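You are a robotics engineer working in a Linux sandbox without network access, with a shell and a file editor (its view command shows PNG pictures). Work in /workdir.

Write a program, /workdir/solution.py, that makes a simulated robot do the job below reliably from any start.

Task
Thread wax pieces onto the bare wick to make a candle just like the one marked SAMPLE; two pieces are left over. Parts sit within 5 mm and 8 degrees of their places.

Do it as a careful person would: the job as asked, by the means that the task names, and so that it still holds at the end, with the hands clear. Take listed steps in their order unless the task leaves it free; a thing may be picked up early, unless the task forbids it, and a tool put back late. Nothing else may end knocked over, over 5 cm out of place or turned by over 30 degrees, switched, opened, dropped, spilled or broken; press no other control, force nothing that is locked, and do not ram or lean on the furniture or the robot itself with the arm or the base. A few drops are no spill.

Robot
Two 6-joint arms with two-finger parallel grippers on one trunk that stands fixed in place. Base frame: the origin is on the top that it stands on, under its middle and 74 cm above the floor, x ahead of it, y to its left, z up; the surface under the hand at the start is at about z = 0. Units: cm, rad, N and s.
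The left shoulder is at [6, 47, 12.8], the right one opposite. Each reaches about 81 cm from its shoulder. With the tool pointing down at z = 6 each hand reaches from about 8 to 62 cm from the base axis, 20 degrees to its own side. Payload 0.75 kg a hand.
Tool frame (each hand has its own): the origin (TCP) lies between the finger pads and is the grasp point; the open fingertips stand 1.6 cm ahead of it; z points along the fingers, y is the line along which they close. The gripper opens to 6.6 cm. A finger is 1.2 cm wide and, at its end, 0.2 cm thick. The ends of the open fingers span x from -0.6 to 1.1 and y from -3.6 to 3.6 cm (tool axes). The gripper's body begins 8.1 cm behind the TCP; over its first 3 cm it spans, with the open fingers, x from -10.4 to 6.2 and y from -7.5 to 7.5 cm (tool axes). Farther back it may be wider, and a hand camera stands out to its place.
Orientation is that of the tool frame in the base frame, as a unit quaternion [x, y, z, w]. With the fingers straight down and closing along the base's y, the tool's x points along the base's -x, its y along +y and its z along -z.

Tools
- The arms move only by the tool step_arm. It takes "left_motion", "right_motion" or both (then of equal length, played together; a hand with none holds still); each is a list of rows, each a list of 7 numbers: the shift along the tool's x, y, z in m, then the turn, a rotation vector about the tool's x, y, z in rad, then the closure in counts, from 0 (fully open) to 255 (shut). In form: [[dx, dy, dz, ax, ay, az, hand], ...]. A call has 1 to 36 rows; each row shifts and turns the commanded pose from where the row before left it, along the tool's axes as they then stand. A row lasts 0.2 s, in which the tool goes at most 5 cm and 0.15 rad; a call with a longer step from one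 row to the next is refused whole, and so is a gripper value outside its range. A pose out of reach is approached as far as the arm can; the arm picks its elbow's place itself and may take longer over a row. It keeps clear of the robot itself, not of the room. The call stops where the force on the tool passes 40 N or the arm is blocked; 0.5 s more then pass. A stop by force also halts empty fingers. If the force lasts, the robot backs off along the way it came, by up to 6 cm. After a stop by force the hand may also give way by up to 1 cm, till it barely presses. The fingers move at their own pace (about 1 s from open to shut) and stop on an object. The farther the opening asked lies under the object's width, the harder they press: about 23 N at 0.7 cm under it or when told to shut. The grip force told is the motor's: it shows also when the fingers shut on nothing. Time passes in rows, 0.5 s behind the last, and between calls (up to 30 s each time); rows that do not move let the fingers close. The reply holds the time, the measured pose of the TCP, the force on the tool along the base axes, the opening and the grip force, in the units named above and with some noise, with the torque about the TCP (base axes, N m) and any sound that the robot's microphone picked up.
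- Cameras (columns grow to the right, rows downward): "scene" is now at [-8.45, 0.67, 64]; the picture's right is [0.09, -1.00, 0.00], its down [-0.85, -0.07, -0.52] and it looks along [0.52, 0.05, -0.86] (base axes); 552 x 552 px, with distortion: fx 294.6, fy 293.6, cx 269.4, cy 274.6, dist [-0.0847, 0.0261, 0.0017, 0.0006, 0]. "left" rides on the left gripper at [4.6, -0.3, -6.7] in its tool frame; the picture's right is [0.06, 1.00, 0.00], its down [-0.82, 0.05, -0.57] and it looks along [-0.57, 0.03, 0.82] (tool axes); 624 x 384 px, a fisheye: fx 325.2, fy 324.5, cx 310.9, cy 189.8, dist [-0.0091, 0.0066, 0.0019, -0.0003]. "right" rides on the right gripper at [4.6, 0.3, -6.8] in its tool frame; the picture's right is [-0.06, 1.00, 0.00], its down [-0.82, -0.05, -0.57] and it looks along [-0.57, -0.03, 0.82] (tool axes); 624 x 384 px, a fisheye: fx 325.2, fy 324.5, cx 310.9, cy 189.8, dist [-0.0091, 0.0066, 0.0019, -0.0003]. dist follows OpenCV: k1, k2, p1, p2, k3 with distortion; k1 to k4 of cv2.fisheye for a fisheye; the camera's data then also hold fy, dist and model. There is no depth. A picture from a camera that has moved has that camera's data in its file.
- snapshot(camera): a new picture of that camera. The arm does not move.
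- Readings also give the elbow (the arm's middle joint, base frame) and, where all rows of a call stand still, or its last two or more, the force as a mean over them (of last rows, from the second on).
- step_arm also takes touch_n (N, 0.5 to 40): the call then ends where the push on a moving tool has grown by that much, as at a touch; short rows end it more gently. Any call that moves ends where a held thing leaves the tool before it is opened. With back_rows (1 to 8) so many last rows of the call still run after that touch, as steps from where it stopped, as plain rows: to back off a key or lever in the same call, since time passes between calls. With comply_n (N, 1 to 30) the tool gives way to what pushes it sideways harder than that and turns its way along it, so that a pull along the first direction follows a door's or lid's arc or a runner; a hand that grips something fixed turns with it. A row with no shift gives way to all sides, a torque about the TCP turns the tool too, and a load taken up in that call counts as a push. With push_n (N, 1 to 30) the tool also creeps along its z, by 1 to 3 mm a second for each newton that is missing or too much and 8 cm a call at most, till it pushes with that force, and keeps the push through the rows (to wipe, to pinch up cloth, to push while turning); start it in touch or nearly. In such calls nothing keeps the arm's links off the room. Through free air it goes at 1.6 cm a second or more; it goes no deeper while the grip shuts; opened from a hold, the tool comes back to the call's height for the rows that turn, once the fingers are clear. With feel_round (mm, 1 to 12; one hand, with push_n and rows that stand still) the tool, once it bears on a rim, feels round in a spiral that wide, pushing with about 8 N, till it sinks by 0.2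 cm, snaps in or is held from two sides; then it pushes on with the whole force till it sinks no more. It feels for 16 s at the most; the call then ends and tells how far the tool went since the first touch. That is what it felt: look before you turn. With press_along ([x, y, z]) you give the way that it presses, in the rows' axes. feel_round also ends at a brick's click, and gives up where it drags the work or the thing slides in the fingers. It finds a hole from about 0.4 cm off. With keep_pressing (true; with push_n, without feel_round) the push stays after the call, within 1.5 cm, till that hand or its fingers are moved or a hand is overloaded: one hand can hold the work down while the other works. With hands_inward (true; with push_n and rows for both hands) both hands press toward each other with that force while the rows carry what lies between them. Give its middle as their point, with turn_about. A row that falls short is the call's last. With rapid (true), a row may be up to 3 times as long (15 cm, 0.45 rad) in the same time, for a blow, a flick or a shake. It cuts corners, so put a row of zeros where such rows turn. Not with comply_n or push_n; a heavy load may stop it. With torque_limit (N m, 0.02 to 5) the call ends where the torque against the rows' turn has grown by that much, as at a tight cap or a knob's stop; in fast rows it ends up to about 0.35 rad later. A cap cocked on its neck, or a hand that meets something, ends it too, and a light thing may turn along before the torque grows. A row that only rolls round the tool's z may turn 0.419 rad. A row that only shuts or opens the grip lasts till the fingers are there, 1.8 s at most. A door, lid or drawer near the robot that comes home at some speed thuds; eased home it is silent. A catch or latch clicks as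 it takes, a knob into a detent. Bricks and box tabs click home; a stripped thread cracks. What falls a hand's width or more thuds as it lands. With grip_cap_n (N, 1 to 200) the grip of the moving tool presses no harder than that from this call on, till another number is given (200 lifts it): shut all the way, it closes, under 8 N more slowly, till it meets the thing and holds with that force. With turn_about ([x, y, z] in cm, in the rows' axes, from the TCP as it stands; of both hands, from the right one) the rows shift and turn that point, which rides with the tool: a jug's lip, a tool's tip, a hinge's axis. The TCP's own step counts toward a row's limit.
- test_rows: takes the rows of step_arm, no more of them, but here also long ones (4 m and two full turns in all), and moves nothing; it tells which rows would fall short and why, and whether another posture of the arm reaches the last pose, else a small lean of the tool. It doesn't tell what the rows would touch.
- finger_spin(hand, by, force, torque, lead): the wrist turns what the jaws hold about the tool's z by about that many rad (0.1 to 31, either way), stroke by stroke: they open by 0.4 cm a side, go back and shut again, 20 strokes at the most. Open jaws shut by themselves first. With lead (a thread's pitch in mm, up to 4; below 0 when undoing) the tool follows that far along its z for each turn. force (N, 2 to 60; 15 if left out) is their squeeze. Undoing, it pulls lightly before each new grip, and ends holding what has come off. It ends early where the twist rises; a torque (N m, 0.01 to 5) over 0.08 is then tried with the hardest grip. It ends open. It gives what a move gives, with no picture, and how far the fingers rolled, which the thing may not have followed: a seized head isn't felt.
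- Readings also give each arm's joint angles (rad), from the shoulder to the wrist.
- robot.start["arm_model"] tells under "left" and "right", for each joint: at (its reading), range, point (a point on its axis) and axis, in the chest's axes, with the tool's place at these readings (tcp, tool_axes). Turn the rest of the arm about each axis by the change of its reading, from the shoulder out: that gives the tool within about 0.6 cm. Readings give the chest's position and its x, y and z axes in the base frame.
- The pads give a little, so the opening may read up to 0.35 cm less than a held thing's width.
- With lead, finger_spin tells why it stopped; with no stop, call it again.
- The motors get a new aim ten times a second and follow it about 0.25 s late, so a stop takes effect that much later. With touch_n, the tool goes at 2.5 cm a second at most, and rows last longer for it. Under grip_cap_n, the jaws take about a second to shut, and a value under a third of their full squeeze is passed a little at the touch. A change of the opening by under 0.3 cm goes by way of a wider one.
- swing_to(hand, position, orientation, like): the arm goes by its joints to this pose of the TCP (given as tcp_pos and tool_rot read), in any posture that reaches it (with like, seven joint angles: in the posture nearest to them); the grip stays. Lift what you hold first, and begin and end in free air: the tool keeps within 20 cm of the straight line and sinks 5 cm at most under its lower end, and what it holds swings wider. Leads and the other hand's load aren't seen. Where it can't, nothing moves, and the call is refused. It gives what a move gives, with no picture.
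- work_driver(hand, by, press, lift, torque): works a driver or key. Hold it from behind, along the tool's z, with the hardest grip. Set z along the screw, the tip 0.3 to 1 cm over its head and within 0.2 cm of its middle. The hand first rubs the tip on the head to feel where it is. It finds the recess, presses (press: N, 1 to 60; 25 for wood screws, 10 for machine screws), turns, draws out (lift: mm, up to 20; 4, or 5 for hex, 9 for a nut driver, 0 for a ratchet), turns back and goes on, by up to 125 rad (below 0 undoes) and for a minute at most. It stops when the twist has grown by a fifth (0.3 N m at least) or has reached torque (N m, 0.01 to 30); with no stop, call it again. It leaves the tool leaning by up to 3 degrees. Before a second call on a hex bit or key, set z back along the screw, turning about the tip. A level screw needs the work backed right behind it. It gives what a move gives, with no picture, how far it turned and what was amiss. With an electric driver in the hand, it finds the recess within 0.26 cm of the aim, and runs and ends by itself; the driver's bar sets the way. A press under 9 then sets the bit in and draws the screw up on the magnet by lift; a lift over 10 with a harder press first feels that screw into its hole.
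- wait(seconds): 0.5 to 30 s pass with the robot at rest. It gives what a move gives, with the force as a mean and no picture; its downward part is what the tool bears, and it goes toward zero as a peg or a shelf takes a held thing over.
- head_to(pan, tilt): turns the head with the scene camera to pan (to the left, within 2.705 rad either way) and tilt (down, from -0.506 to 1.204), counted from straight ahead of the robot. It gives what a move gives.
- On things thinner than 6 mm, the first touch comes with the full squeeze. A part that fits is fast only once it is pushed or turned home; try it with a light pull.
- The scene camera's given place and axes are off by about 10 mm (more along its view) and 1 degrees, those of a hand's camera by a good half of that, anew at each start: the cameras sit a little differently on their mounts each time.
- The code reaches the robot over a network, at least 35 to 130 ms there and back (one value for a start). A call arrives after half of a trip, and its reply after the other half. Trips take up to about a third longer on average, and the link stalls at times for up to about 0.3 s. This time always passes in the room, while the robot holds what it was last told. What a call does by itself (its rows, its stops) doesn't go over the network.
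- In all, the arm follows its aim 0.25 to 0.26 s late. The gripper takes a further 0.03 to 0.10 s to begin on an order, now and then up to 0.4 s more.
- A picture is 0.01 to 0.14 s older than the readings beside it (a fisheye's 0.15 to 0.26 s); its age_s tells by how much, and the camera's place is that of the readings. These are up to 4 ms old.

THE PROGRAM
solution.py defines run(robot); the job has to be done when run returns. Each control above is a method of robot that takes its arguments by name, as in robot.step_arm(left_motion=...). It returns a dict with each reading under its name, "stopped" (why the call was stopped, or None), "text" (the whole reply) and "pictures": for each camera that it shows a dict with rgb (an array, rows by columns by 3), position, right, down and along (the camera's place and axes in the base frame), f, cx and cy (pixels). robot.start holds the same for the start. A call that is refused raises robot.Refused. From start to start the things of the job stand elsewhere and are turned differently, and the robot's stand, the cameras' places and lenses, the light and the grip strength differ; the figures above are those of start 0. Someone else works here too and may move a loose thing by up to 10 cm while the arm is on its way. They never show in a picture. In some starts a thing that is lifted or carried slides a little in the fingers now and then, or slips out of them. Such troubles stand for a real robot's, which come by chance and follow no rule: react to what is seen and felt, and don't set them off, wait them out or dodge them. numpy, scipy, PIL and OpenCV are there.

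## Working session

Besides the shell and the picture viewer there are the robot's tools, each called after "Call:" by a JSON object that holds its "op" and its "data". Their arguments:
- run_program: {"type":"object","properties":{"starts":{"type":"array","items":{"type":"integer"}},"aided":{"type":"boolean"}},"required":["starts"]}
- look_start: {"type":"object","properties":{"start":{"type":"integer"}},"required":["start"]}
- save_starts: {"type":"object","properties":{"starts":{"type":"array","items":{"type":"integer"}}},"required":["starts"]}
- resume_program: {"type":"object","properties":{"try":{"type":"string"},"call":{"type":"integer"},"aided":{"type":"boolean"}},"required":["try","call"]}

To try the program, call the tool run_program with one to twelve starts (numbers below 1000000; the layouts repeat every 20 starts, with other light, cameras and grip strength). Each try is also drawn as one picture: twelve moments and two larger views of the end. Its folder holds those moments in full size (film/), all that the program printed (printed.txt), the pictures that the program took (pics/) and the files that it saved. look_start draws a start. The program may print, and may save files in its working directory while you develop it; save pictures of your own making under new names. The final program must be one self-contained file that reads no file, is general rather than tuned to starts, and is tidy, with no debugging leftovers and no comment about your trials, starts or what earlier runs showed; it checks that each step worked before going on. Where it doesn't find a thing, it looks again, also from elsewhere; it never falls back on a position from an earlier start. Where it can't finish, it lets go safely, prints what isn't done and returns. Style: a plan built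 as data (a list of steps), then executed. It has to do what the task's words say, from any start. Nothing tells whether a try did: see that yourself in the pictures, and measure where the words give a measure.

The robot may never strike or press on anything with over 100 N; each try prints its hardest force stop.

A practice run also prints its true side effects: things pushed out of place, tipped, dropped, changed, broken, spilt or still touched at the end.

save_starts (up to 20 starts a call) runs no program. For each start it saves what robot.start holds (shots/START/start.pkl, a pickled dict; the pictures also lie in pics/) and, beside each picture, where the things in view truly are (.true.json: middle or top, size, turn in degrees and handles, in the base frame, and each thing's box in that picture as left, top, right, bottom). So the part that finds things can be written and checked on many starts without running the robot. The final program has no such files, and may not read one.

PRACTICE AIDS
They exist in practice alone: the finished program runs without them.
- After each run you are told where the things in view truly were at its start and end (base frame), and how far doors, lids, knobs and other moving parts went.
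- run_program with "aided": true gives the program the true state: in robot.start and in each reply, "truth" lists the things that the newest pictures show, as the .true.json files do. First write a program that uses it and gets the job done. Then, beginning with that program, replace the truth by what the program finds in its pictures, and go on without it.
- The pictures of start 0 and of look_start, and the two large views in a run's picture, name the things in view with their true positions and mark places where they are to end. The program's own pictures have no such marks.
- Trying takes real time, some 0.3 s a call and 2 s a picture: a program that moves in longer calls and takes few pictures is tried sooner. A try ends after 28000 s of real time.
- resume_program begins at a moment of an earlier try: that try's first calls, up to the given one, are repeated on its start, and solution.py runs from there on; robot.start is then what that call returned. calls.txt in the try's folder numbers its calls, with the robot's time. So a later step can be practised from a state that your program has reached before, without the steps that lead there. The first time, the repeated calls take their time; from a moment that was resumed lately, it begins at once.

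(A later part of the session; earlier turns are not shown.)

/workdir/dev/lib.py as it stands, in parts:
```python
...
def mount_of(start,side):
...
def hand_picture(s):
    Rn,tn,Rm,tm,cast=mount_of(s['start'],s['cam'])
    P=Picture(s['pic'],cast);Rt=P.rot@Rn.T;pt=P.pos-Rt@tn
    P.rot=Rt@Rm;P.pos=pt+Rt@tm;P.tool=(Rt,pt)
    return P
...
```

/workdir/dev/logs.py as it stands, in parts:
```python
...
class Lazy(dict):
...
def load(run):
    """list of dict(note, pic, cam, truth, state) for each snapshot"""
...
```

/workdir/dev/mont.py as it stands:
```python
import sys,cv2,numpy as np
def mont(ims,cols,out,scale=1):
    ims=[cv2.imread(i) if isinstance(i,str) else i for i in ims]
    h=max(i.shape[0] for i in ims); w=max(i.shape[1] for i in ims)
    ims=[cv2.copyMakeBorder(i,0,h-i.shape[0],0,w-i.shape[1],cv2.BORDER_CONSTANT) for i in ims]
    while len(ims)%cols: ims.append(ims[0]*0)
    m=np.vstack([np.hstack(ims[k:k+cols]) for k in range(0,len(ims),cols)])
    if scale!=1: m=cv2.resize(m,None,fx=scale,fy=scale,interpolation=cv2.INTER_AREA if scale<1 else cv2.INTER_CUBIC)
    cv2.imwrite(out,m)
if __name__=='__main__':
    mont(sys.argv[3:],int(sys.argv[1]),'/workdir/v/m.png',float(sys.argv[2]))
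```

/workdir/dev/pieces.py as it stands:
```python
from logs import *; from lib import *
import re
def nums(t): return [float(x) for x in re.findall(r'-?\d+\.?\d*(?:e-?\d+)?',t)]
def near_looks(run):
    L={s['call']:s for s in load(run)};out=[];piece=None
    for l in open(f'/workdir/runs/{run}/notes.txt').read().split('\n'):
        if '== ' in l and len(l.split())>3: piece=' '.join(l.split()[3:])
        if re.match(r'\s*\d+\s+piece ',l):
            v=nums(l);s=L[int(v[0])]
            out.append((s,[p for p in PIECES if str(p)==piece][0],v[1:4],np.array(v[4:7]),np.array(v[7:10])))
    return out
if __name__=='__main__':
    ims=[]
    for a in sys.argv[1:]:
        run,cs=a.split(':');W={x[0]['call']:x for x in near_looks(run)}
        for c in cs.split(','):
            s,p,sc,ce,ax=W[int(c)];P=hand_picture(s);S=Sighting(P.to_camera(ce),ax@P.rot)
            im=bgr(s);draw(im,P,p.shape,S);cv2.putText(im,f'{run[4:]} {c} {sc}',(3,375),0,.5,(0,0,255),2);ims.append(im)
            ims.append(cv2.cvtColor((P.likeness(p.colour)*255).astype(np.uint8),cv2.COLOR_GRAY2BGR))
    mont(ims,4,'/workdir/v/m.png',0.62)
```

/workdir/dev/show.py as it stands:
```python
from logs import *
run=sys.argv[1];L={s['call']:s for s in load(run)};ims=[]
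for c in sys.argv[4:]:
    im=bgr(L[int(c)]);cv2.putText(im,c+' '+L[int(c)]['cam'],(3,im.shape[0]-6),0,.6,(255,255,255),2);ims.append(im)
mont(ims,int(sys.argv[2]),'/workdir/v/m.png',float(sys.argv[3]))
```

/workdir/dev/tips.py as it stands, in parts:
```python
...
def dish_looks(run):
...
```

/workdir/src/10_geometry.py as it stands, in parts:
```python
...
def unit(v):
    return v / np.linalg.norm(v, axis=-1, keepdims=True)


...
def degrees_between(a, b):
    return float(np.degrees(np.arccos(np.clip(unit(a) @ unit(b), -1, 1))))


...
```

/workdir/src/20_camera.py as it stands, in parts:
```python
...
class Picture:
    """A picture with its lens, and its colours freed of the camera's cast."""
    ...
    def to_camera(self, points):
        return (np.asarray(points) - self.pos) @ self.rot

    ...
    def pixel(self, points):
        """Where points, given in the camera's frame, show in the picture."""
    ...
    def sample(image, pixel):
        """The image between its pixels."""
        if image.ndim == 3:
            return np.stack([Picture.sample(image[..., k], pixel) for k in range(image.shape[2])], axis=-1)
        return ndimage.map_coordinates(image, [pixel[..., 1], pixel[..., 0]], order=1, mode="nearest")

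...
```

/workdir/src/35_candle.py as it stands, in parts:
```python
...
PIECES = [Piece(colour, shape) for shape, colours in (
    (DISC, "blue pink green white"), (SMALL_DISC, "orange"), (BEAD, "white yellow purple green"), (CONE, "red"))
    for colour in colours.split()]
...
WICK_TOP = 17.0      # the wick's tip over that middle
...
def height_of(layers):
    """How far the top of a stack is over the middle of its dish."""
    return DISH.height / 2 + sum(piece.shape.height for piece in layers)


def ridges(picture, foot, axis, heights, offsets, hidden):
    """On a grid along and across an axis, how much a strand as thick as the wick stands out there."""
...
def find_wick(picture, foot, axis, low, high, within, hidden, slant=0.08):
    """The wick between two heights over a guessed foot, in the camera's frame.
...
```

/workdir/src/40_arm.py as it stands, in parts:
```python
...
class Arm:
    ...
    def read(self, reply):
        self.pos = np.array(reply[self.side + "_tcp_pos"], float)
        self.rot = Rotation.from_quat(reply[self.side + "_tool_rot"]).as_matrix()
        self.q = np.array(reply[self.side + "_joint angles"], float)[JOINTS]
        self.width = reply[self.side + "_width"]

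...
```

```bash
cd /workdir/dev; grep "  dish\|measure" ../runs/018_start2/notes.txt | cut -c1-170| head -50; cat tips.py; python3 show.py 018_start2 2 1 313 315 318 321 326 357
```

```text
   7   dish 0.92 0.98 [16.43 -3.03  1.11] [0.05 0.03 1.  ] wick 0.86
   9   dish 0.99 1.00 [16.56 -3.7   1.22] [0.05 0.04 1.  ] wick 0.89
  11   dish 0.90 0.99 [16.85 -3.02  1.14] [ 0.02 -0.02  1.  ] wick 0.85
  13   dish 0.85 0.99 [16.77 -3.12  0.91] [ 0.01 -0.02  1.  ] wick 0.79
  41   dish 1.00 1.00 [16.56 -3.69  1.16] [0.05 0.04 1.  ] wick 0.87
  44   measure 0.97 0.96 1.00 wick 0.72 0.64 rough [-0.53 -0.64  2.59] aside [-0.74 -0.08] gap 2.92 tilt -1.20 creep [-0.08 -0.08 -0.07] tip [17.59 -3.34 17.27]
  47   measure 1.00 0.96 1.00 wick 0.72 0.62 rough [ 0.05 -0.39  0.16] aside [0.   0.03] gap 0.45 tilt -0.25 creep [-0.07 -0.04 -0.11] tip [17.64 -3.34 17.32]
  50   measure 0.98 0.97 1.00 wick 0.73 0.62 rough [-0.02 -0.45 -0.69] aside [-0.02 -0.04] gap -0.38 tilt -0.19 creep [-0.01 -0.07 -0.02] tip [17.66 -3.37 17.37]
  53   measure 1.00 0.97 0.19 wick 0.72 0.60 rough [ 0.08 -0.84 -1.89] aside [0.07 0.13] gap -1.13 tilt 0.15 creep [-0.02 -0.04 -0.06] tip [17.58 -3.41 17.27]
  75   dish 0.83 0.96 [16.64 -3.33  0.89] [-0.06 -0.1   0.99] wick 0.63
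  77   dish 0.86 0.96 [16.66 -3.39  0.69] [-0.   -0.01  1.  ] wick 0.69
  80   measure 1.00 0.99 0.26 wick 0.46 0.79 rough [0.9  0.71 1.22] aside [-0.51 -0.64] gap 2.43 tilt -0.21 creep [0.02 0.06 0.08] tip [17.65 -2.62 17.8 ]
  83   measure 1.00 0.99 0.38 wick 0.45 0.81 rough [ 1.14  1.3  -0.82] aside [-0.12  0.03] gap 0.42 tilt 0.21 creep [ 0.01  0.09 -0.08] tip [17.73 -2.61 17.75]
  86   measure 1.00 0.99 0.36 wick 0.40 0.79 rough [ 0.59  0.78 -0.99] aside [-0.06  0.12] gap -0.32 tilt 0.15 creep [ 0.04  0.08 -0.02] tip [17.78 -2.76 17.85]
  89   measure 0.91 0.99 0.52 wick 0.43 0.81 rough [ 0.51  0.72 -1.73] aside [-0.06  0.12] gap -1.10 tilt 0.04 creep [-0.07  0.07 -0.06] tip [17.79 -2.77 17.81]
 111   dish 0.88 0.96 [16.65 -3.24  0.78] [-0.03 -0.07  1.  ] wick 0.69
 113   dish 0.88 0.96 [16.64 -3.32  0.7 ] [-0.12 -0.13  0.98] wick 0.58
 115   dish 0.90 0.97 [16.71 -3.15  1.04] [ 0.01 -0.03  1.  ] wick 0.74
 118   measure 0.82 0.90 0.89 wick 0.58 0.69 rough [0.62 1.03 1.39] aside [ 0.07 -0.  ] gap 2.10 tilt -0.15 creep [-0.03  0.08 -0.02] tip [17.71 -2.73 17.9 ]
 122   measure 0.77 0.90 0.92 wick 0.59 0.79 rough [0.1  0.54 0.19] aside [-0.09  0.18] gap 0.47 tilt 0.15 creep [-0.04  0.09 -0.12] tip [17.78 -2.88 17.95]
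 125   measure 0.78 0.91 0.55 wick 0.57 0.76 rough [ 0.57  0.83 -0.05] aside [ 0.05 -0.18] gap 0.72 tilt -0.08 creep [-0.02  0.04  0.01] tip [17.72 -2.78 17.92]
 128   measure 0.82 0.91 0.54 wick 0.59 0.80 rough [ 0.46  1.01 -0.16] aside [-0.05  0.02] gap 0.59 tilt 0.08 creep [-0.07  0.06 -0.08] tip [17.75 -2.76 17.88]
 131   measure 0.82 0.91 0.68 wick 0.62 0.81 rough [ 0.62  1.38 -1.44] aside [-0.05  0.04] gap -0.36 tilt 0.14 creep [-0.05  0.09 -0.05] tip [17.76 -2.68 17.83]
 134   measure 0.80 0.90 1.00 wick 0.58 0.80 rough [ 0.19  0.73 -1.61] aside [-0.08  0.14] gap -1.11 tilt 0.43 creep [-0.04  0.08 -0.06] tip [17.81 -2.87 17.88]
 156   dish 0.80 0.95 [16.44 -2.67  0.5 ] [0.03 0.03 1.  ] wick 0.61
 159   measure 0.96 0.86 0.65 wick 0.43 0.70 rough [ 1.15 -2.07  0.29] aside [-0.08 -0.41] gap 1.71 tilt -0.34 creep [-0.02 -0.06 -0.01] tip [17.6  -3.27 17.44]
 162   measure 0.93 0.87 0.78 wick 0.38 0.66 rough [ 0.83 -1.21 -0.61] aside [-0.1  0.1] gap 0.61 tilt -1.40 creep [-0.01 -0.11 -0.05] tip [17.69 -3.33 17.4 ]
 167   measure 0.93 0.84 0.53 wick 0.43 0.70 rough [ 1.12 -1.67 -0.87] aside [-0.04 -0.05] gap 0.63 tilt 1.84 creep [-0.03 -0.08 -0.04] tip [17.61 -3.38 17.42]
 170   measure 0.93 0.86 0.81 wick 0.37 0.70 rough [ 0.72 -1.15 -1.38] aside [-0.03 -0.02] gap -0.29 tilt -0.06 creep [-0.04 -0.12 -0.03] tip [17.66 -3.31 17.44]
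 173   measure 0.93 0.85 1.00 wick 0.44 0.73 rough [ 0.63 -1.1  -2.18] aside [-0.01 -0.05] gap -1.15 tilt 0.09 creep [-0.08 -0.1  -0.04] tip [17.67 -3.32 17.47]
 196   dish 0.76 0.91 [16.67 -3.3   0.82] [-0.01 -0.03  1.  ] wick 0.71
 199   measure 0.85 0.92 0.76 wick 0.58 0.75 rough [0.88 1.   1.52] aside [ 0.03 -0.11] gap 2.37 tilt 0.28 creep [-0.01  0.12  0.  ] tip [17.62 -2.86 17.78]
 203   measure 0.83 0.91 0.79 wick 0.57 0.76 rough [ 0.5   0.89 -0.11] aside [-0.15 -0.02] gap 0.66 tilt 0.13 creep [-0.03  0.09  0.01] tip [17.7  -2.86 17.68]
 208   measure 0.83 0.91 0.55 wick 0.60 0.78 rough [ 0.68  1.05 -0.28] aside [-0.02  0.07] gap 0.55 tilt 0.10 creep [-0.01  0.09 -0.2 ] tip [17.69 -2.85 17.72]
 211   measure 0.85 0.92 0.90 wick 0.56 0.77 rough [ 0.79  1.15 -1.25] aside [0.   0.03] gap -0.24 tilt 0.08 creep [ 0.    0.08 -0.02] tip [17.68 -2.86 17.69]
 214   measure 0.85 0.92 0.07 wick 0.46 0.69 rough [ 0.43  0.78 -1.97] aside [-0.04  0.1 ] gap -1.32 tilt -0.08 creep [ 0.04  0.07 -0.01] tip [17.77 -2.98 17.66]
 223   dish 0.85 0.85 [16.45 -3.26  1.03] [0.05 0.04 1.  ] wick 0.78
 241   dish 0.88 0.91 [16.45 -2.73  0.41] [0.03 0.04 1.  ] wick 0.77
 244   measure 0.93 0.90 0.68 wick 0.43 0.65 rough [ 0.97 -1.8   0.77] aside [-0.21 -0.33] gap 2.04 tilt 0.66 creep [-0.04 -0.1   0.01] tip [17.55 -3.25 17.31]
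 248   measure 0.90 0.91 0.89 wick 0.40 0.64 rough [ 0.83 -1.16 -0.67] aside [-0.05  0.02] gap 0.44 tilt -0.43 creep [-0.05 -0.07 -0.04] tip [17.62 -3.27 17.41]
 251   measure 0.91 0.90 0.68 wick 0.42 0.69 rough [ 0.93 -1.24 -1.54] aside [0.01 0.02] gap -0.29 tilt 0.10 creep [-0.01 -0.12 -0.11] tip [17.63 -3.26 17.4 ]
 254   measure 0.89 0.90 1.00 wick 0.38 0.71 rough [ 0.28 -0.64 -1.74] aside [-0.03 -0.13] gap -1.24 tilt -0.42 creep [-0.01 -0.15 -0.05] tip [17.69 -3.13 17.51]
 276   dish 0.73 0.91 [16.31 -2.57  0.32] [0.05 0.02 1.  ] wick 0.79
 279   measure 0.90 0.95 1.00 wick 0.58 0.64 rough [ 0.15 -0.37  1.86] aside [-0.06 -0.22] gap 2.02 tilt 0.35 creep [-0.01 -0.11 -0.05] tip [17.62 -3.1  17.61]
 284   measure 0.90 0.96 1.00 wick 0.55 0.71 rough [ 0.1 -0.3  0.4] aside [-0.06 -0.08] gap 0.60 tilt 0.03 creep [-0.02 -0.16 -0.06] tip [17.67 -3.11 17.64]
 287   measure 0.90 0.96 1.00 wick 0.52 0.67 rough [ 0.05 -0.12 -0.25] aside [-0.03 -0.01] gap -0.15 tilt 0.01 creep [-0.07 -0.12 -0.04] tip [17.67 -3.05 17.69]
 290   measure 0.90 0.96 0.15 wick 0.59 0.77 rough [ 0.14 -0.33 -1.71] aside [0.01 0.02] gap -1.40 tilt 0.00 creep [-0.02 -0.12 -0.  ] tip [17.7  -3.13 17.62]
 313   dish 0.73 0.92 [16.66 -3.26  0.86] [-0.07 -0.11  0.99] wick 0.70
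 315   dish 0.74 0.91 [16.65 -3.32  0.67] [-0.08 -0.09  0.99] wick 0.79
 318   measure 0.96 0.87 0.76 wick 0.30 0.76 rough [2.09 2.19 1.59] aside [-0.09  0.05] gap 3.44 tilt 0.33 creep [-0.04  0.12 -0.08] tip [17.7  -2.94 16.49]
from pieces import *
def dish_looks(run):
    L={s['call']:s for s in load(run)};out=[];layers=[];piece=None
    for l in open(f'/workdir/runs/{run}/notes.txt').read().split('\n'):
        if '== ' in l and len(l.split())>3:
            p=' '.join(l.split()[3:])
            if piece and p!=piece: layers=layers+[[q for q in PIECES if str(q)==piece][0]]
            piece=p if p!='None' else None
        if '  dish ' in l and 'wick' in l:
            v=nums(l);out.append((L[int(v[0])],layers,np.array(v[3:6]),unit(np.array(v[6:9]))))
    return out
def tipcrop(P,tip,txt,size=300,h=45):
    m=P.pixel(P.to_camera(tip));k=size/2/h
    M=np.array([[k,0,size/2-k*m[0]],[0,k,size/2-k*m[1]]])
    im=cv2.warpAffine(P.rgb[:,:,::-1].astype(np.uint8),M,(size,size),flags=cv2.INTER_CUBIC)
    for d in (-1,1): cv2.line(im,(size//2+d*15,size//2),(size//2+d*30,size//2),(0,255,0),1)
    cv2.putText(im,txt,(2,12),0,.42,(255,255,255));return im
if __name__=='__main__':
    ims=[]
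    for a in sys.argv[1:]:
        run,cs=a.split(':');W={x[0]['call']:x for x in dish_looks(run)}
        for c in cs.split(','):
            s,layers,foot,up=W[int(c)];P=hand_picture(s);ims.append(tipcrop(P,foot+17*up,f'{run[4:]} {c} {up}'))
    mont(ims,4,'/workdir/v/m.png',1)
```

View /workdir/v/m.png

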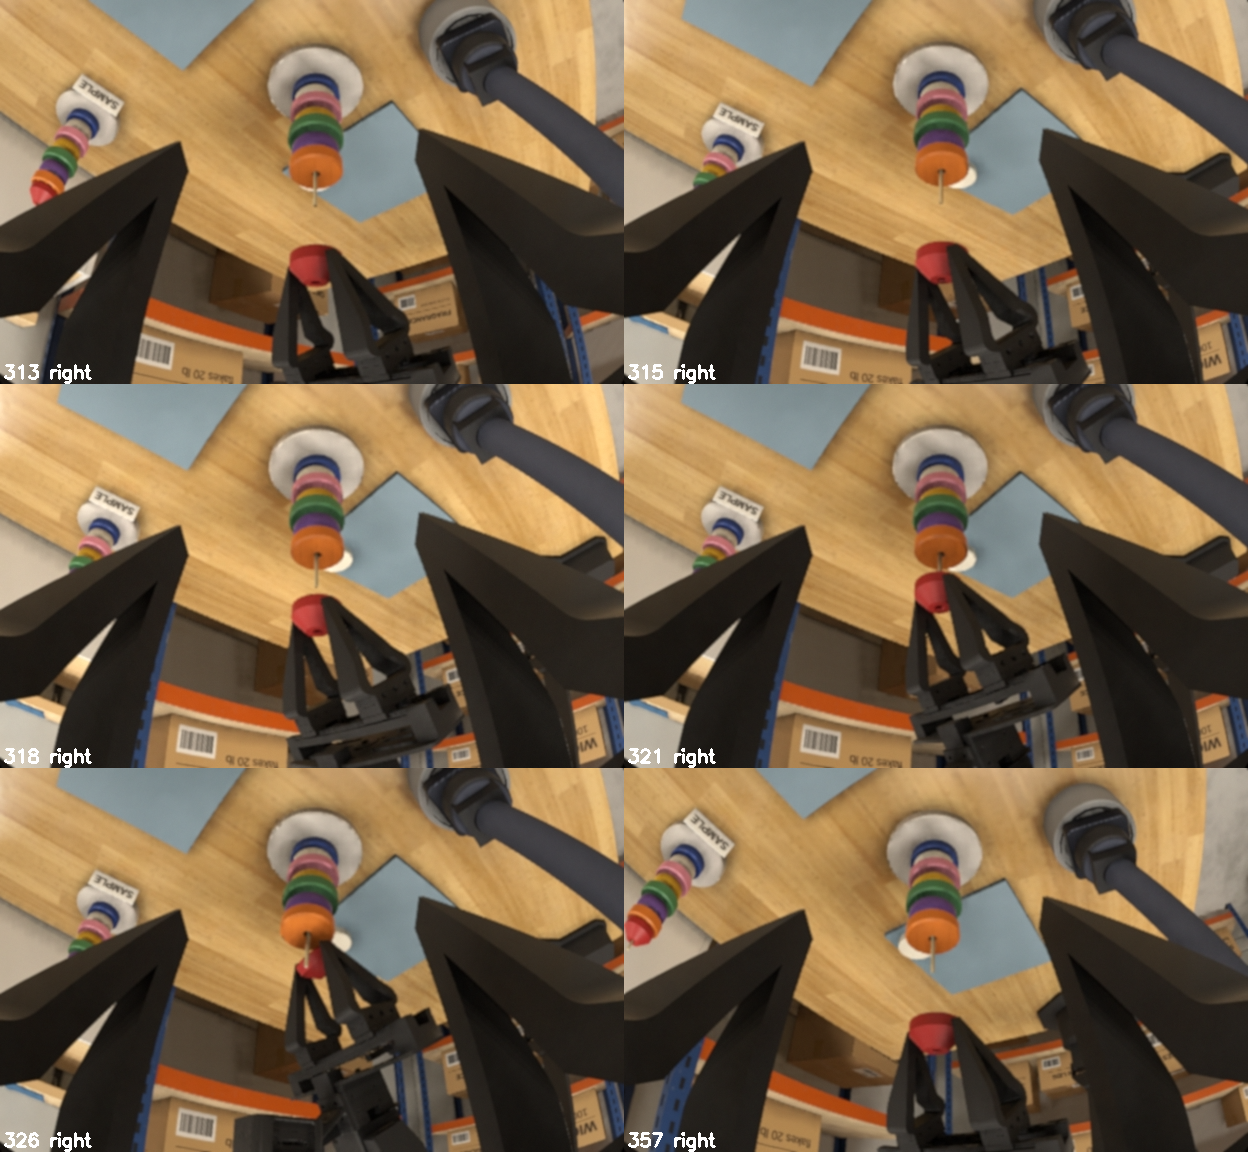

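```bash
cd /workdir/dev; cat pieces.py; cat > t40.py <<'E'
from tips import *
import os
allv=[]
for d in sorted(glob.glob('/workdir/runs/01[678]*')):
    run=d.split('/')[-1]
    try: W=dish_looks(run)
    except Exception as e: continue
    for cam in ('left','right'):
        w=[x for x in W if x[0]['cam']==cam]
        if not w: continue
        print(run,cam[0],' '.join('%d:%d(%+.0f %+.0f z%.1f)'%(x[0]['call'],len(x[1]),100*x[3][0],100*x[3][1],x[2][2]) for x in w[:12]))
E
python3 t40.py
```

```text
from logs import *; from lib import *
import re
def nums(t): return [float(x) for x in re.findall(r'-?\d+\.?\d*(?:e-?\d+)?',t)]
def near_looks(run):
    L={s['call']:s for s in load(run)};out=[];piece=None
    for l in open(f'/workdir/runs/{run}/notes.txt').read().split('\n'):
        if '== ' in l and len(l.split())>3: piece=' '.join(l.split()[3:])
        if re.match(r'\s*\d+\s+piece ',l):
            v=nums(l);s=L[int(v[0])]
            out.append((s,[p for p in PIECES if str(p)==piece][0],v[1:4],np.array(v[4:7]),np.array(v[7:10])))
    return out
if __name__=='__main__':
    ims=[]
    for a in sys.argv[1:]:
        run,cs=a.split(':');W={x[0]['call']:x for x in near_looks(run)}
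        for c in cs.split(','):
            s,p,sc,ce,ax=W[int(c)];P=hand_picture(s);S=Sighting(P.to_camera(ce),ax@P.rot)
            im=bgr(s);draw(im,P,p.shape,S);cv2.putText(im,f'{run[4:]} {c} {sc}',(3,375),0,.5,(0,0,255),2);ims.append(im)
            ims.append(cv2.cvtColor((P.likeness(p.colour)*255).astype(np.uint8),cv2.COLOR_GRAY2BGR))
    mont(ims,4,'/workdir/v/m.png',0.62)
016_start15 l 7:0(-5 +0 z1.5) 9:0(-6 +4 z1.3) 11:0(-5 +2 z1.8) 39:0(-5 +1 z1.4) 155:3(-5 +1 z1.4) 228:5(-5 +1 z1.4)
016_start15 r 13:0(+4 +2 z0.2) 15:0(+4 +3 z-0.0) 83:1(+4 +1 z0.3) 119:2(+4 +1 z0.3) 192:4(+4 +1 z0.3) 264:6(+3 -0 z0.3) 266:6(+3 +0 z0.0) 303:7(+4 +1 z0.3)
016_start16 l 7:0(+2 +6 z1.2) 9:0(+3 +6 z1.3) 38:0(+3 +4 z1.3) 108:2(+2 +6 z1.3) 143:3(-2 +14 z1.2) 145:3(+3 +3 z0.9) 228:5(+4 +4 z1.2)
016_start16 r 11:0(+1 -1 z1.0) 13:0(+0 -1 z1.0) 73:1(+1 -1 z0.9) 187:4(-2 -8 z1.1) 189:4(-0 -8 z0.9) 266:6(+0 -2 z1.0) 302:7(-3 -10 z1.1) 304:7(+1 -2 z1.0)
016_start19 l 7:0(-3 -2 z0.1) 9:0(-2 -2 z0.2) 37:0(-4 -2 z0.4) 153:3(-4 -3 z0.4) 228:5(-4 -2 z0.5) 267:6(-4 -2 z0.3)
016_start19 r 11:0(+3 +0 z0.7) 13:0(+1 -1 z0.5) 81:1(+1 -1 z0.4) 116:2(+0 -2 z0.8) 118:2(+2 -2 z0.8) 191:4(+0 -2 z0.7) 308:7(+1 -0 z0.5)
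016_start3 l 7:0(-0 -5 z-0.2) 9:0(-0 -2 z-0.1) 11:0(-2 -2 z-0.2) 39:0(-0 -3 z-0.1) 95:1(+0 -4 z-0.3) 245:5(-0 -3 z-0.1)
016_start3 r 13:0(-0 -1 z1.1) 15:0(-1 -2 z1.2) 133:2(-1 -2 z1.1) 168:3(-1 -2 z1.2) 208:4(-1 -1 z1.1) 282:6(-1 -1 z1.1) 324:7(-1 -2 z1.1)
016_start7 l 7:0(-4 +2 z1.3) 9:0(-3 +0 z1.0) 39:0(-5 +4 z1.3) 41:0(-3 +1 z1.3) 154:3(-4 +2 z1.2)
016_start7 r 11:0(+2 -3 z1.1) 13:0(+3 -2 z1.1) 77:1(+4 +1 z1.2) 79:1(+2 -3 z1.2) 114:2(+2 -3 z1.2) 196:4(+2 -2 z1.2) 212:4(+2 -3 z1.2) 228:4(+1 -5 z1.2) 244:4(+2 -3 z1.2) 260:4(+2 -4 z1.3) 276:4(+2 -3 z1.2) 292:4(+2 -4 z1.2)
016_start8 l 7:0(-3 -2 z0.7) 9:0(-3 -0 z0.8) 154:3(-1 +2 z0.7) 156:3(+0 +2 z0.8) 241:5(-3 -1 z0.7) 260:5(-3 -1 z0.7)
016_start8 r 11:0(-1 -1 z1.4) 13:0(-1 -2 z1.5) 38:0(-6 -12 z1.4) 40:0(-1 -1 z1.2) 78:1(-2 -3 z1.4) 114:2(-3 -5 z1.4) 116:2(-1 -2 z1.2) 203:4(-5 -10 z1.4) 205:4(-1 -2 z1.2) 296:6(-6 -12 z1.5) 298:6(-1 -2 z1.2) 338:7(-6 -13 z1.5)
017_start0 l 7:0(+2 +4 z0.9) 9:0(+5 +2 z1.0) 11:0(+3 +3 z0.5) 148:3(+5 +2 z0.7) 229:5(+5 +2 z0.8) 268:6(+5 +2 z0.7)
017_start0 r 13:0(-5 -2 z1.7) 15:0(-5 -3 z2.0) 38:0(-6 -4 z1.8) 75:1(-5 -2 z1.6) 110:2(-5 -3 z1.7) 188:4(-5 -2 z1.6) 312:7(-5 -3 z1.7)
017_start10 l 7:0(+2 -0 z0.3) 9:0(+3 +1 z0.6) 36:0(+1 +6 z0.2) 38:0(-1 +6 z0.1) 40:0(+3 +8 z0.4) 42:0(-3 +5 z0.0) 44:0(+5 +9 z0.7) 46:0(-5 +4 z0.1) 65:0(+1 -1 z-0.0) 191:3(+7 +1 z1.7) 193:3(+6 +1 z1.4) 202:3(+6 +1 z1.6)
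017_start10 r 11:0(-3 -4 z2.0) 13:0(-3 -5 z2.1) 99:1(-3 -5 z2.1) 133:2(-3 -5 z2.0) 333:4(-3 -5 z2.2)
017_start12 l 7:0(+2 +7 z1.4) 9:0(+2 +7 z1.8) 40:0(+3 +5 z1.1) 177:3(+1 +7 z1.1) 261:5(+3 +5 z1.1) 298:6(+2 +6 z1.1)
017_start12 r 11:0(-6 -0 z1.3) 13:0(-6 -0 z1.4) 96:1(-7 -2 z1.6) 143:2(-7 -1 z1.6) 217:4(-7 -2 z1.6) 219:4(-11 -16 z1.4) 221:4(-7 -1 z1.7) 340:7(-8 -3 z1.6)
017_start13 l 7:0(+6 +8 z1.8) 9:0(+6 +9 z2.2) 40:0(+6 +9 z2.2) 80:1(+7 +7 z1.3) 171:3(+6 +7 z1.4) 249:5(+6 +8 z1.5)
017_start13 r 11:0(-7 +3 z0.8) 13:0(-8 +2 z1.4) 123:2(-9 +1 z1.5) 125:2(-8 +1 z0.9) 208:4(-8 +1 z1.5) 283:6(-13 -7 z1.5) 285:6(-12 -8 z0.9) 299:6(-7 +3 z1.3) 339:7(-9 -1 z1.4)
017_start14 l 7:0(-0 +6 z1.4) 9:0(+0 +6 z1.4) 47:0(+1 +6 z1.6) 192:3(+0 +4 z1.4) 265:5(+1 +5 z1.4)
017_start14 r 11:0(+0 -1 z0.9) 13:0(+0 -1 z1.0) 82:1(+0 -1 z1.1) 109:1(+0 -2 z1.1) 152:2(-1 -4 z1.1) 154:2(-1 -5 z0.9) 227:4(-4 -8 z1.0) 229:4(-3 -9 z1.0) 302:6(-3 -7 z1.1) 304:6(-7 -17 z0.9) 306:6(-4 -5 z1.1) 349:7(+0 -0 z1.0)
017_start17 l 7:0(-1 -3 z0.2) 9:0(-2 -0 z0.1) 11:0(-2 -2 z0.2) 90:1(-1 -1 z0.2) 180:3(-1 -2 z0.2) 262:5(-1 -2 z0.1) 296:6(-2 -0 z0.1)
017_start17 r 13:0(-5 -2 z1.6) 15:0(-5 -2 z1.9) 39:0(-5 -4 z1.5) 41:0(-7 -6 z1.8) 144:2(-5 -2 z1.4) 216:4(-5 -3 z1.5) 331:7(-5 -2 z1.4)
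017_start18 l 7:0(-1 +4 z1.7) 9:0(-2 +5 z1.4) 41:0(-2 +3 z1.4) 77:1(-2 +5 z1.4) 159:3(-2 +3 z1.5) 236:5(-2 +4 z1.5)
017_start18 r 11:0(-5 +2 z1.0) 13:0(-5 +2 z1.1) 119:2(-5 +1 z0.7) 195:4(-5 +2 z0.7) 272:6(-6 -1 z0.6) 274:6(-6 -1 z0.9) 311:7(-6 -3 z0.7)
017_start7 l 7:0(-4 +2 z1.4) 9:0(-4 +1 z1.2) 38:0(-3 +1 z1.2) 159:2(-3 +1 z1.1)
017_start7 r 11:0(+2 -3 z1.1) 13:0(+2 -2 z1.1) 78:1(+10 +15 z1.2) 80:1(+2 -3 z1.2) 125:2(+2 -2 z0.9) 163:2(+2 -2 z1.1)
018_start1 l 7:0(-5 +3 z0.9) 9:0(-4 +4 z0.9) 37:0(-4 +1 z1.0) 39:0(-5 +1 z1.1) 76:1(-2 +4 z0.7) 78:1(-3 +4 z0.8) 150:3(-4 +1 z1.1) 225:4(-3 -0 z1.0) 244:5(-4 +1 z1.1) 296:6(-5 +2 z1.1) 363:7(-8 +10 z1.1) 365:7(-6 +8 z1.0)
018_start1 r 11:0(-4 -0 z1.3) 13:0(-3 +0 z1.3) 112:2(-4 -1 z1.4) 200:4(-4 -1 z1.4) 336:7(-5 -2 z1.4) 338:7(-5 -2 z1.4)
018_start10 l 7:0(+3 -1 z0.0) 9:0(+3 -0 z0.4) 36:0(+1 -1 z0.0) 159:3(+3 -0 z0.0) 218:4(+2 +0 z0.3) 236:5(+1 -1 z-0.0) 274:6(+1 -0 z0.2) 310:7(-0 +0 z0.1) 312:7(-10 +9 z-0.1) 314:7(+1 +1 z0.2) 336:7(+0 +9 z0.0) 338:7(-7 +18 z0.6)
018_start10 r 11:0(-3 -4 z2.0) 13:0(-3 -4 z2.1) 79:1(-3 -5 z2.1) 121:2(-3 -4 z2.0) 197:4(-3 -5 z2.0) 358:7(-6 -19 z1.9) 360:7(-5 -11 z2.0) 362:7(-3 -10 z1.8)
018_start13 l 7:0(+6 +8 z1.8) 9:0(+6 +9 z2.2) 40:0(+6 +7 z1.4) 83:1(+6 +7 z1.3) 181:3(+6 +8 z1.5) 244:4(+6 +8 z1.9) 267:5(+6 +8 z1.5) 333:6(+5 +11 z1.7) 335:6(+6 +12 z2.3)
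018_start13 r 11:0(-7 +3 z0.8) 13:0(-7 +2 z1.3) 140:2(-8 +1 z1.3) 219:4(-9 +0 z1.4) 221:4(-7 +2 z0.9) 310:6(-8 +1 z1.4) 339:6(-12 -10 z0.7) 341:6(-15 -9 z1.4) 343:6(-9 -9 z0.1) 345:6(-16 -8 z2.0)
018_start2 l 7:0(+5 +3 z1.1) 9:0(+5 +4 z1.2) 41:0(+5 +4 z1.2) 156:3(+3 +3 z0.5) 223:4(+5 +4 z1.0) 241:5(+3 +4 z0.4) 276:6(+5 +2 z0.3) 462:7(+3 +4 z0.6)
018_start2 r 11:0(+2 -2 z1.1) 13:0(+1 -2 z0.9) 75:1(-6 -10 z0.9) 77:1(-0 -1 z0.7) 111:2(-3 -7 z0.8) 113:2(-12 -13 z0.7) 115:2(+1 -3 z1.0) 196:4(-1 -3 z0.8) 313:7(-7 -11 z0.9) 315:7(-8 -9 z0.7) 353:7(-8 -13 z0.6) 355:7(-11 -13 z0.6)
018_start4 l 7:0(+4 +1 z0.1) 9:0(+4 +3 z0.3) 79:1(+4 +2 z0.2) 184:3(+4 +1 z0.2) 244:5(+4 +2 z0.2) 280:6(+4 +2 z0.3) 347:7(+0 +7 z0.1) 349:7(+2 +8 z0.4) 351:7(-1 +5 z0.1) 369:7(-13 +9 z0.2) 371:7(-12 +14 z0.4) 373:7(-4 +20 z-0.0)
018_start4 r 11:0(-2 +0 z0.5) 13:0(-2 +1 z0.6) 44:0(-1 +0 z0.2) 114:2(-1 -0 z0.4) 156:3(-1 +1 z0.5) 209:4(-1 -0 z0.4) 315:7(-1 +0 z0.5) 355:7(-8 -12 z0.2) 357:7(-10 -11 z0.8) 359:7(-6 -14 z0.4) 361:7(-13 -9 z1.0) 363:7(-3 -14 z0.4)
018_start5 l 7:0(-3 +0 z0.9) 9:0(-3 +0 z0.8) 144:3(-3 +2 z0.9) 222:5(-3 -0 z0.8) 258:6(-3 -0 z0.8) 318:7(-6 +7 z1.0) 320:7(-5 +8 z0.8) 322:7(-10 +12 z1.2) 324:7(-4 +14 z0.3) 326:7(-9 +8 z1.2) 328:7(-3 +8 z0.3) 332:7(-5 +6 z0.9)
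018_start5 r 11:0(-6 -1 z0.9) 13:0(-6 -0 z1.0) 38:0(-5 -1 z0.7) 72:1(-4 +0 z0.8) 107:2(-5 -1 z0.8) 186:4(-5 +0 z0.9) 295:7(-6 -3 z1.0) 297:7(-6 -2 z1.0) 338:7(-7 -7 z0.9) 340:7(-11 -14 z0.9) 342:7(-5 -6 z0.8) 344:7(-13 -12 z1.2)
018_start6 l 7:0(+4 -1 z0.5) 9:0(+5 -0 z0.8) 149:3(+3 -1 z0.3) 220:5(+2 +0 z0.2) 222:5(+3 -2 z0.1) 257:6(+4 -1 z0.2) 294:7(+2 +0 z0.2)
018_start6 r 11:0(+4 -8 z1.8) 13:0(+5 -7 z1.8) 38:0(+4 -7 z1.6) 74:1(+4 -7 z1.5) 111:2(+4 -7 z1.6) 184:4(+4 -6 z1.5)
018_start7 l 7:0(-4 +1 z1.3) 9:0(-4 +2 z1.1) 38:0(-3 +1 z1.2) 168:3(-4 +4 z1.3) 252:5(-4 +4 z1.2) 297:6(-4 +2 z1.3) 358:7(-9 +13 z1.2) 360:7(-5 +7 z1.1) 362:7(-11 +12 z1.4) 364:7(-4 +8 z0.7) 366:7(-7 +5 z1.3) 368:7(-2 +10 z1.2)
018_start7 r 11:0(+2 -3 z1.0) 13:0(+2 -3 z0.9) 77:1(+1 -4 z1.1) 117:2(+2 -3 z1.2) 207:4(+1 -5 z1.3) 209:4(+1 -3 z1.1) 334:7(+1 -6 z1.3) 336:7(+0 -4 z1.3) 376:7(-1 -9 z1.2) 378:7(-6 -16 z1.2) 380:7(+2 -7 z1.1)
```

```bash
cd /workdir/dev; cat > mk_tips.py <<'E'
from tips import *
out=[]
for d in sorted(glob.glob('/workdir/runs/01[678]*')):
    run=d.split('/')[-1]
    try: W=dish_looks(run)
    except Exception as e: continue
    N=open(d+'/notes.txt').read().split('\n')
    # looks made while a piece was on the stack but not counted are left out
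    bad=[];on=False
    for l in N:
        if 'does not show on top' in l: on=True
        if '== get_clear' in l and on and 'seen' in locals() and l.split('get_clear')[1]!=seen: on=False
        if '== ' in l and len(l.split())>3 and not on: seen=' '+' '.join(l.split()[3:])
        if on and '  dish ' in l: bad.append(int(l.split()[0]))
    for s,layers,foot,up in W:
        if s['call'] in bad: continue
        Rn,tn,Rm,tm,cast=mount_of(s['start'],s['cam']);P=hand_picture(s)
        out.append(dict(run=run,call=s['call'],cam=s['cam'],file=s['pic']['file'],meta={k:v for k,v in s['pic'].items() if k!='rgb'},cast=cast,rot=P.rot,pos=P.pos,layers=[str(p) for p in layers],foot=foot,up=up))
for o in out:
    U=np.array([p['up'] for p in out if p['run']==o['run'] and p['cam']==o['cam']])
    c=np.array([np.sum(np.linalg.norm(U-u,axis=1)<0.025) for u in U[:3]]);m=U[np.argmax(c)]
    o['usual']=unit(U[np.linalg.norm(U-m,axis=1)<0.03].mean(0))
pickle.dump(out,open('tips.pkl','wb'));print(len(out),sum(degrees_between(o['up'],o['usual'])>2.5 for o in out))
E
python3 mk_tips.py
cat > tipl.py <<'E'
from logs import *; from lib import *
T=pickle.load(open('tips.pkl','rb'))
def pic(o):
    P=Picture(Lazy(o['meta']),o['cast']);P.rot,P.pos=o['rot'],o['pos'];return P
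def low_of(o): return height_of([p for p in PIECES if str(p) in o['layers']])+0.3
def strip_im(P,foot,axis,marks=()):
    side=unit(np.cross(axis,foot));H=np.arange(20,11,-0.025);O=np.arange(-1.2,1.2,0.025)
    im=P.sample(P.rgb,P.pixel(foot+H[:,None,None]*axis+O[:,None]*side))[:,:,::-1].astype(np.uint8).copy()
    for h,c in marks:
        y=int((20-h)/0.025);cv2.line(im,(0,y),(20,y),c,2)
    return im
E
cat > t41.py <<'E'
from tipl import *
ims=[]
for o in T:
    if degrees_between(o['up'],o['usual'])>2.5:
        P=pic(o);foot=P.to_camera(o['foot']);up=o['up']@P.rot;us=o['usual']@P.rot
        n=unit(np.cross(up,foot));ax=unit(us-n*(n@us))
        ray=unit(foot+17*up);h=np.linalg.lstsq(np.column_stack([ax,-ray]),-foot,rcond=None)[0][0]
        im=strip_im(P,foot,ax,[(17,(0,255,0)),(h,(0,0,255))]);cv2.putText(im,o['run'][1:3]+o['run'][9:]+' %d'%o['call'],(2,12),0,.45,(255,0,0));ims.append(im)
print(len(ims));mont(ims[:48],16,'/workdir/v/m.png',1)
E
python3 t41.py
```

```text
340 57
57
```

View /workdir/v/m.png

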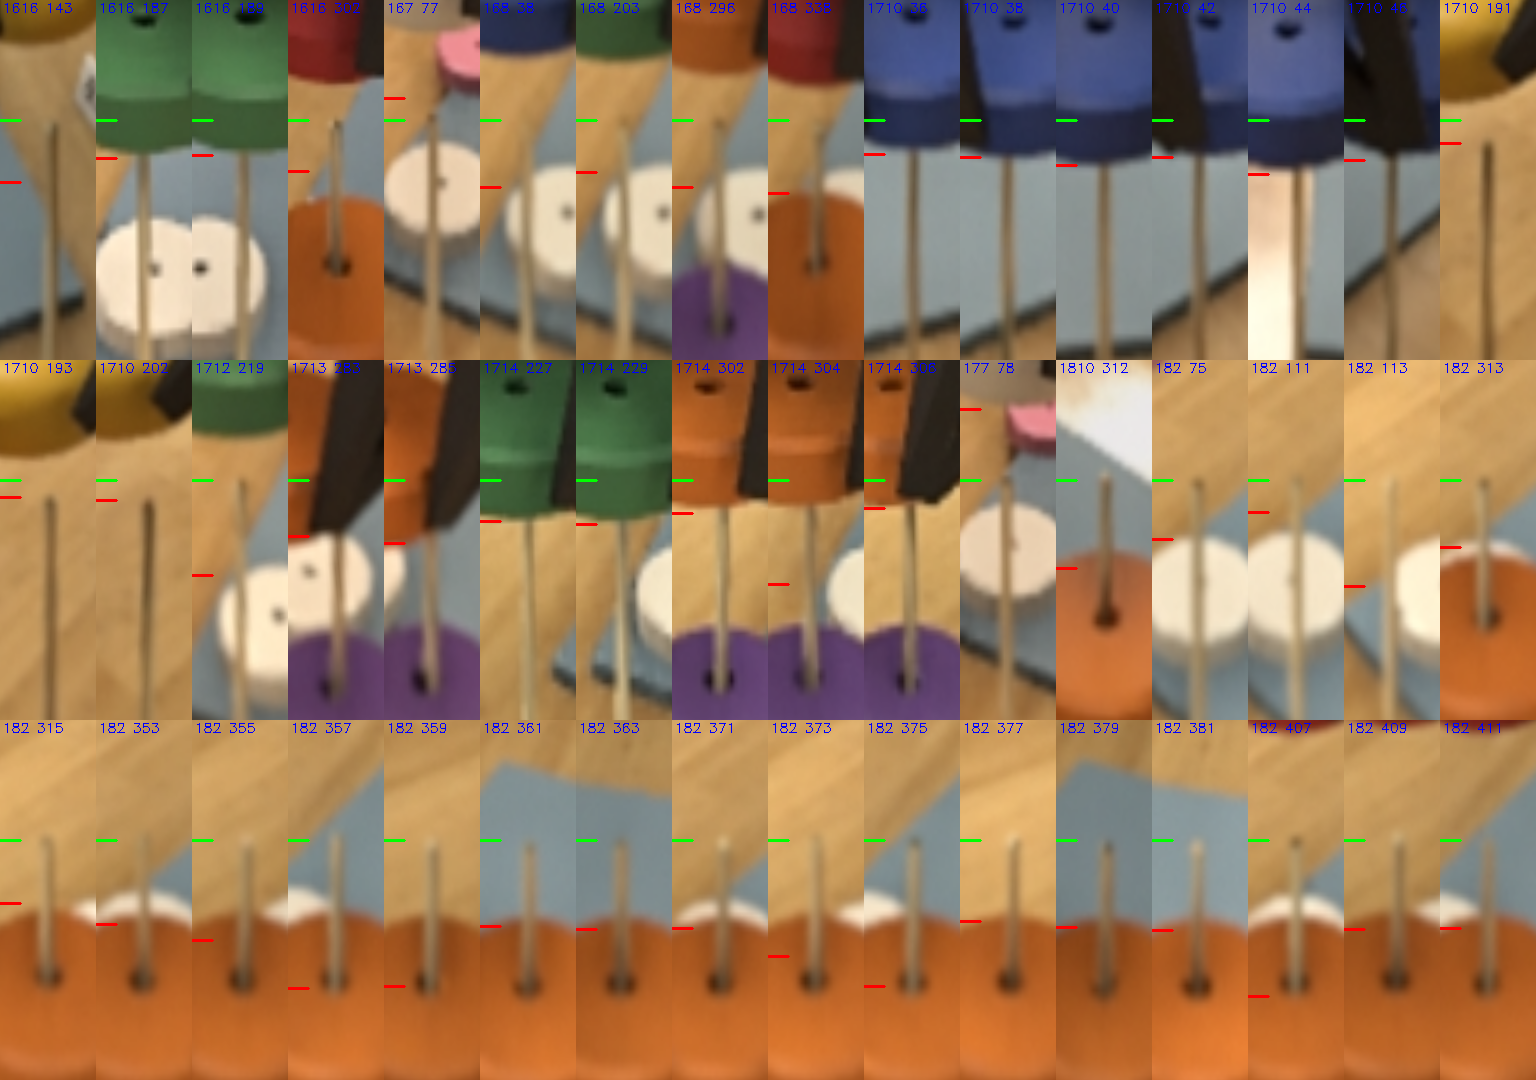

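```bash
cd /workdir/dev; cat > t42.py <<'E'
from tipl import *
S=[]
for o in T:
    P=pic(o);foot=P.to_camera(o['foot']);up=o['up']@P.rot;us=o['usual']@P.rot
    n=unit(np.cross(up,foot));ax=unit(us-n*(n@us));low=low_of(o)
    nothing=np.zeros(P.light.shape,np.float32)
    normal,plain=find_wick(P,foot,us,low,WICK_TOP-0.8,1.6,nothing)
    start,axis=foot-normal*(normal@foot),unit(us-normal*(normal@us))
    side=unit(np.cross(axis,start));H=np.arange(8,21,0.04);O=np.arange(-0.6,0.601,0.03)
    px=P.pixel(start+H[:,None,None]*axis+O[:,None]*side)
    resp=ridges(P,start,axis,H,np.arange(-0.06,0.07,0.03),nothing)[0]
    S.append(dict(tag=o['run'][1:3]+'_'+o['run'][9:]+' %d'%o['call'],low=low,rgb=P.sample(P.rgb,px),resp=resp,old=degrees_between(o['up'],o['usual']),first=o['call']<20))
pickle.dump(S,open('strips.pkl','wb'))
E
python3 t42.py; cat > t43.py <<'E'
import pickle,numpy as np,cv2,sys
from scipy import ndimage
from mont import mont
S=pickle.load(open('strips.pkl','rb'));H=np.arange(8,21,0.04);O=np.arange(-0.6,0.601,0.03)
hid={'16_16 187','16_16 189','17_10 36','17_10 38','17_10 40','17_10 42','17_10 44','17_10 46','17_13 283','17_13 285','17_14 227','17_14 229','17_14 302','17_14 304','17_14 306','17_14 152','17_14 154'}
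S=[s for s in S if s['tag'] not in hid]
def soft(x): return np.clip(.5+.5*x,0,1)
def evid(s,shift,noise=0.25,bias=0.1,gain=0.25,wid=0.125,bl=0.08):
    k=np.abs(O)<0.31;x=O[k];I=ndimage.gaussian_filter1d(np.sqrt(s['rgb'][:,k]+4),1.0,axis=0)
    t=((x-x[0])/(x[-1]-x[0]))[:,None];B=I[:,:1]*(1-t)+I[:,-1:]*t
    c=soft((wid-np.abs(x))/bl)[:,None]
    known=(H>max(s['low']+0.3,11+shift))&(H<max(s['low']+1.5,14.5+shift))
    R=I-(1-c)*B
    A=np.median(R[known],axis=0)
    g=np.clip(np.sum(R*A*c,axis=(1,2))/np.sum(A*A*c),1-gain,1+gain)
    pres=np.sqrt(np.mean((R-g[:,None,None]*A)**2*c,axis=(1,2)));absn=np.sqrt(np.mean((I-B)**2*c,axis=(1,2)))
    return np.log((absn+noise)/(pres+noise))-bias
def tip(e,s,shift,doubt):
    w=(H>13.5+shift)&(H<19.5+shift)
    tot=np.cumsum(e*w)*0.04-0.5*((H-17-shift)/doubt)**2*0.1
    return H[w][np.argmax(tot[w])]
def old(s,shift,thr=0.4):
    return s['resp'].max(axis=1)-thr
if __name__=='__main__':
    def ev(name,f):
        out=[]
        for doubt,shifts in ((2.0,(-1.2,0,1.2)),(0.3,(-0.4,0,0.4))):
            E=np.array([[tip(f(s,sh),s,sh,doubt)-17 for sh in shifts] for s in S]);m=np.median(E)
            out.append('doubt %.1f med %.2f  p90 %.2f p99 %.2f max %.2f  >0.6: %d'%(doubt,m,*np.percentile(np.abs(E-m),[90,99,100]),(np.abs(E-m)>0.6).sum()))
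        print(name,*out,sep=' | ')
    for thr in (0.2,0.3,0.4,0.5): ev('ridge %.1f'%thr,lambda s,sh:old(s,sh,thr))
    for noise in (0.05,0.1,0.25):
        for bias in (0,0.1):
            for gain in (0,0.1,0.25): ev('lr %s'%((noise,bias,gain),),lambda s,sh:evid(s,sh,noise,bias,gain))
E
python3 t43.py
```

```text
ridge 0.2 | doubt 2.0 med 0.44  p90 2.44 p99 3.24 max 3.24  >0.6: 371 | doubt 0.3 med 0.24  p90 0.24 p99 0.60 max 0.80  >0.6: 9
ridge 0.3 | doubt 2.0 med 0.28  p90 1.69 p99 3.32 max 3.40  >0.6: 167 | doubt 0.3 med 0.20  p90 0.24 p99 0.56 max 0.72  >0.6: 7
ridge 0.4 | doubt 2.0 med 0.24  p90 0.68 p99 2.61 max 3.44  >0.6: 106 | doubt 0.3 med 0.16  p90 0.24 p99 0.52 max 0.68  >0.6: 6
ridge 0.5 | doubt 2.0 med 0.20  p90 0.28 p99 1.96 max 3.04  >0.6: 58 | doubt 0.3 med 0.12  p90 0.20 p99 0.52 max 0.68  >0.6: 3
lr (0.05, 0, 0) | doubt 2.0 med -0.04  p90 1.36 p99 3.17 max 4.64  >0.6: 157 | doubt 0.3 med -0.04  p90 0.36 p99 0.89 max 1.28  >0.6: 29
lr (0.05, 0, 0.1) | doubt 2.0 med 0.08  p90 0.32 p99 1.65 max 2.72  >0.6: 36 | doubt 0.3 med 0.08  p90 0.28 p99 0.56 max 0.96  >0.6: 5
lr (0.05, 0, 0.25) | doubt 2.0 med 0.08  p90 0.28 p99 1.61 max 2.72  >0.6: 34 | doubt 0.3 med 0.08  p90 0.24 p99 0.49 max 0.88  >0.6: 4
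lr (0.05, 0.1, 0) | doubt 2.0 med -0.12  p90 1.64 p99 4.56 max 4.56  >0.6: 191 | doubt 0.3 med -0.08  p90 0.36 p99 0.97 max 1.24  >0.6: 39
lr (0.05, 0.1, 0.1) | doubt 2.0 med 0.08  p90 0.40 p99 1.80 max 3.80  >0.6: 49 | doubt 0.3 med 0.04  p90 0.28 p99 0.53 max 0.96  >0.6: 5
lr (0.05, 0.1, 0.25) | doubt 2.0 med 0.08  p90 0.32 p99 1.73 max 3.80  >0.6: 41 | doubt 0.3 med 0.08  p90 0.28 p99 0.52 max 0.92  >0.6: 5
lr (0.1, 0, 0) | doubt 2.0 med -0.08  p90 1.32 p99 3.13 max 4.60  >0.6: 157 | doubt 0.3 med -0.04  p90 0.36 p99 0.85 max 1.24  >0.6: 27
lr (0.1, 0, 0.1) | doubt 2.0 med 0.08  p90 0.32 p99 1.65 max 2.68  >0.6: 37 | doubt 0.3 med 0.08  p90 0.28 p99 0.53 max 0.92  >0.6: 5
lr (0.1, 0, 0.25) | doubt 2.0 med 0.08  p90 0.28 p99 1.61 max 2.68  >0.6: 35 | doubt 0.3 med 0.08  p90 0.24 p99 0.48 max 0.84  >0.6: 4
lr (0.1, 0.1, 0) | doubt 2.0 med -0.12  p90 1.64 p99 4.56 max 4.56  >0.6: 196 | doubt 0.3 med -0.08  p90 0.36 p99 0.93 max 1.24  >0.6: 36
lr (0.1, 0.1, 0.1) | doubt 2.0 med 0.08  p90 0.40 p99 1.80 max 3.80  >0.6: 49 | doubt 0.3 med 0.04  p90 0.28 p99 0.53 max 0.96  >0.6: 5
lr (0.1, 0.1, 0.25) | doubt 2.0 med 0.08  p90 0.32 p99 1.73 max 3.80  >0.6: 41 | doubt 0.3 med 0.08  p90 0.28 p99 0.52 max 0.88  >0.6: 5
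lr (0.25, 0, 0) | doubt 2.0 med -0.04  p90 1.32 p99 2.68 max 4.64  >0.6: 152 | doubt 0.3 med -0.04  p90 0.36 p99 0.69 max 1.08  >0.6: 15
lr (0.25, 0, 0.1) | doubt 2.0 med 0.08  p90 0.36 p99 1.72 max 2.72  >0.6: 40 | doubt 0.3 med 0.04  p90 0.28 p99 0.48 max 0.84  >0.6: 3
lr (0.25, 0, 0.25) | doubt 2.0 med 0.12  p90 0.32 p99 1.71 max 2.72  >0.6: 36 | doubt 0.3 med 0.08  p90 0.24 p99 0.48 max 0.72  >0.6: 2
lr (0.25, 0.1, 0) | doubt 2.0 med -0.12  p90 1.65 p99 4.56 max 4.56  >0.6: 209 | doubt 0.3 med -0.08  p90 0.36 p99 0.77 max 1.08  >0.6: 26
lr (0.25, 0.1, 0.1) | doubt 2.0 med 0.04  p90 0.36 p99 1.73 max 3.76  >0.6: 51 | doubt 0.3 med 0.04  p90 0.28 p99 0.52 max 0.88  >0.6: 4
lr (0.25, 0.1, 0.25) | doubt 2.0 med 0.08  p90 0.36 p99 1.65 max 3.80  >0.6: 45 | doubt 0.3 med 0.04  p90 0.28 p99 0.49 max 0.80  >0.6: 4
```

```bash
cd /workdir/dev; cat > t44.py <<'E'
from t43 import *
def show(f,thr=0.45,doubt=2.0,shifts=(-1.2,0,1.2)):
    ims=[]
    for s in S:
        E=np.array([tip(f(s,sh),s,sh,doubt)-17 for sh in shifts])
        if np.abs(E-0.08).max()>thr:
            im=cv2.resize(s['rgb'][::-1][:250,:,::-1].astype(np.uint8),None,fx=2.3,fy=1.5)
            y=lambda h:int((H[-1]-h)/0.04*1.5)
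            cv2.line(im,(0,y(17)),(15,y(17)),(0,255,0),2)
            for k,e in enumerate(E): cv2.line(im,(15+6*k,y(17+e)),(20+6*k,y(17+e)),(0,0,255),2)
            e=f(s,0);cv2.polylines(im,[np.column_stack([75+e*15,[y(h) for h in H]]).astype(np.int32)],False,(0,0,0));cv2.line(im,(75,0),(75,400),(255,255,255))
            cv2.putText(im,s['tag'],(2,12),0,.45,(255,0,0));ims.append(im)
    print(len(ims));mont(ims[:48],16,'/workdir/v/m.png',1)
if __name__=='__main__': show(lambda s,sh:evid(s,sh,0.1,0,0.25))
E
python3 t44.py
```

```text
24
```

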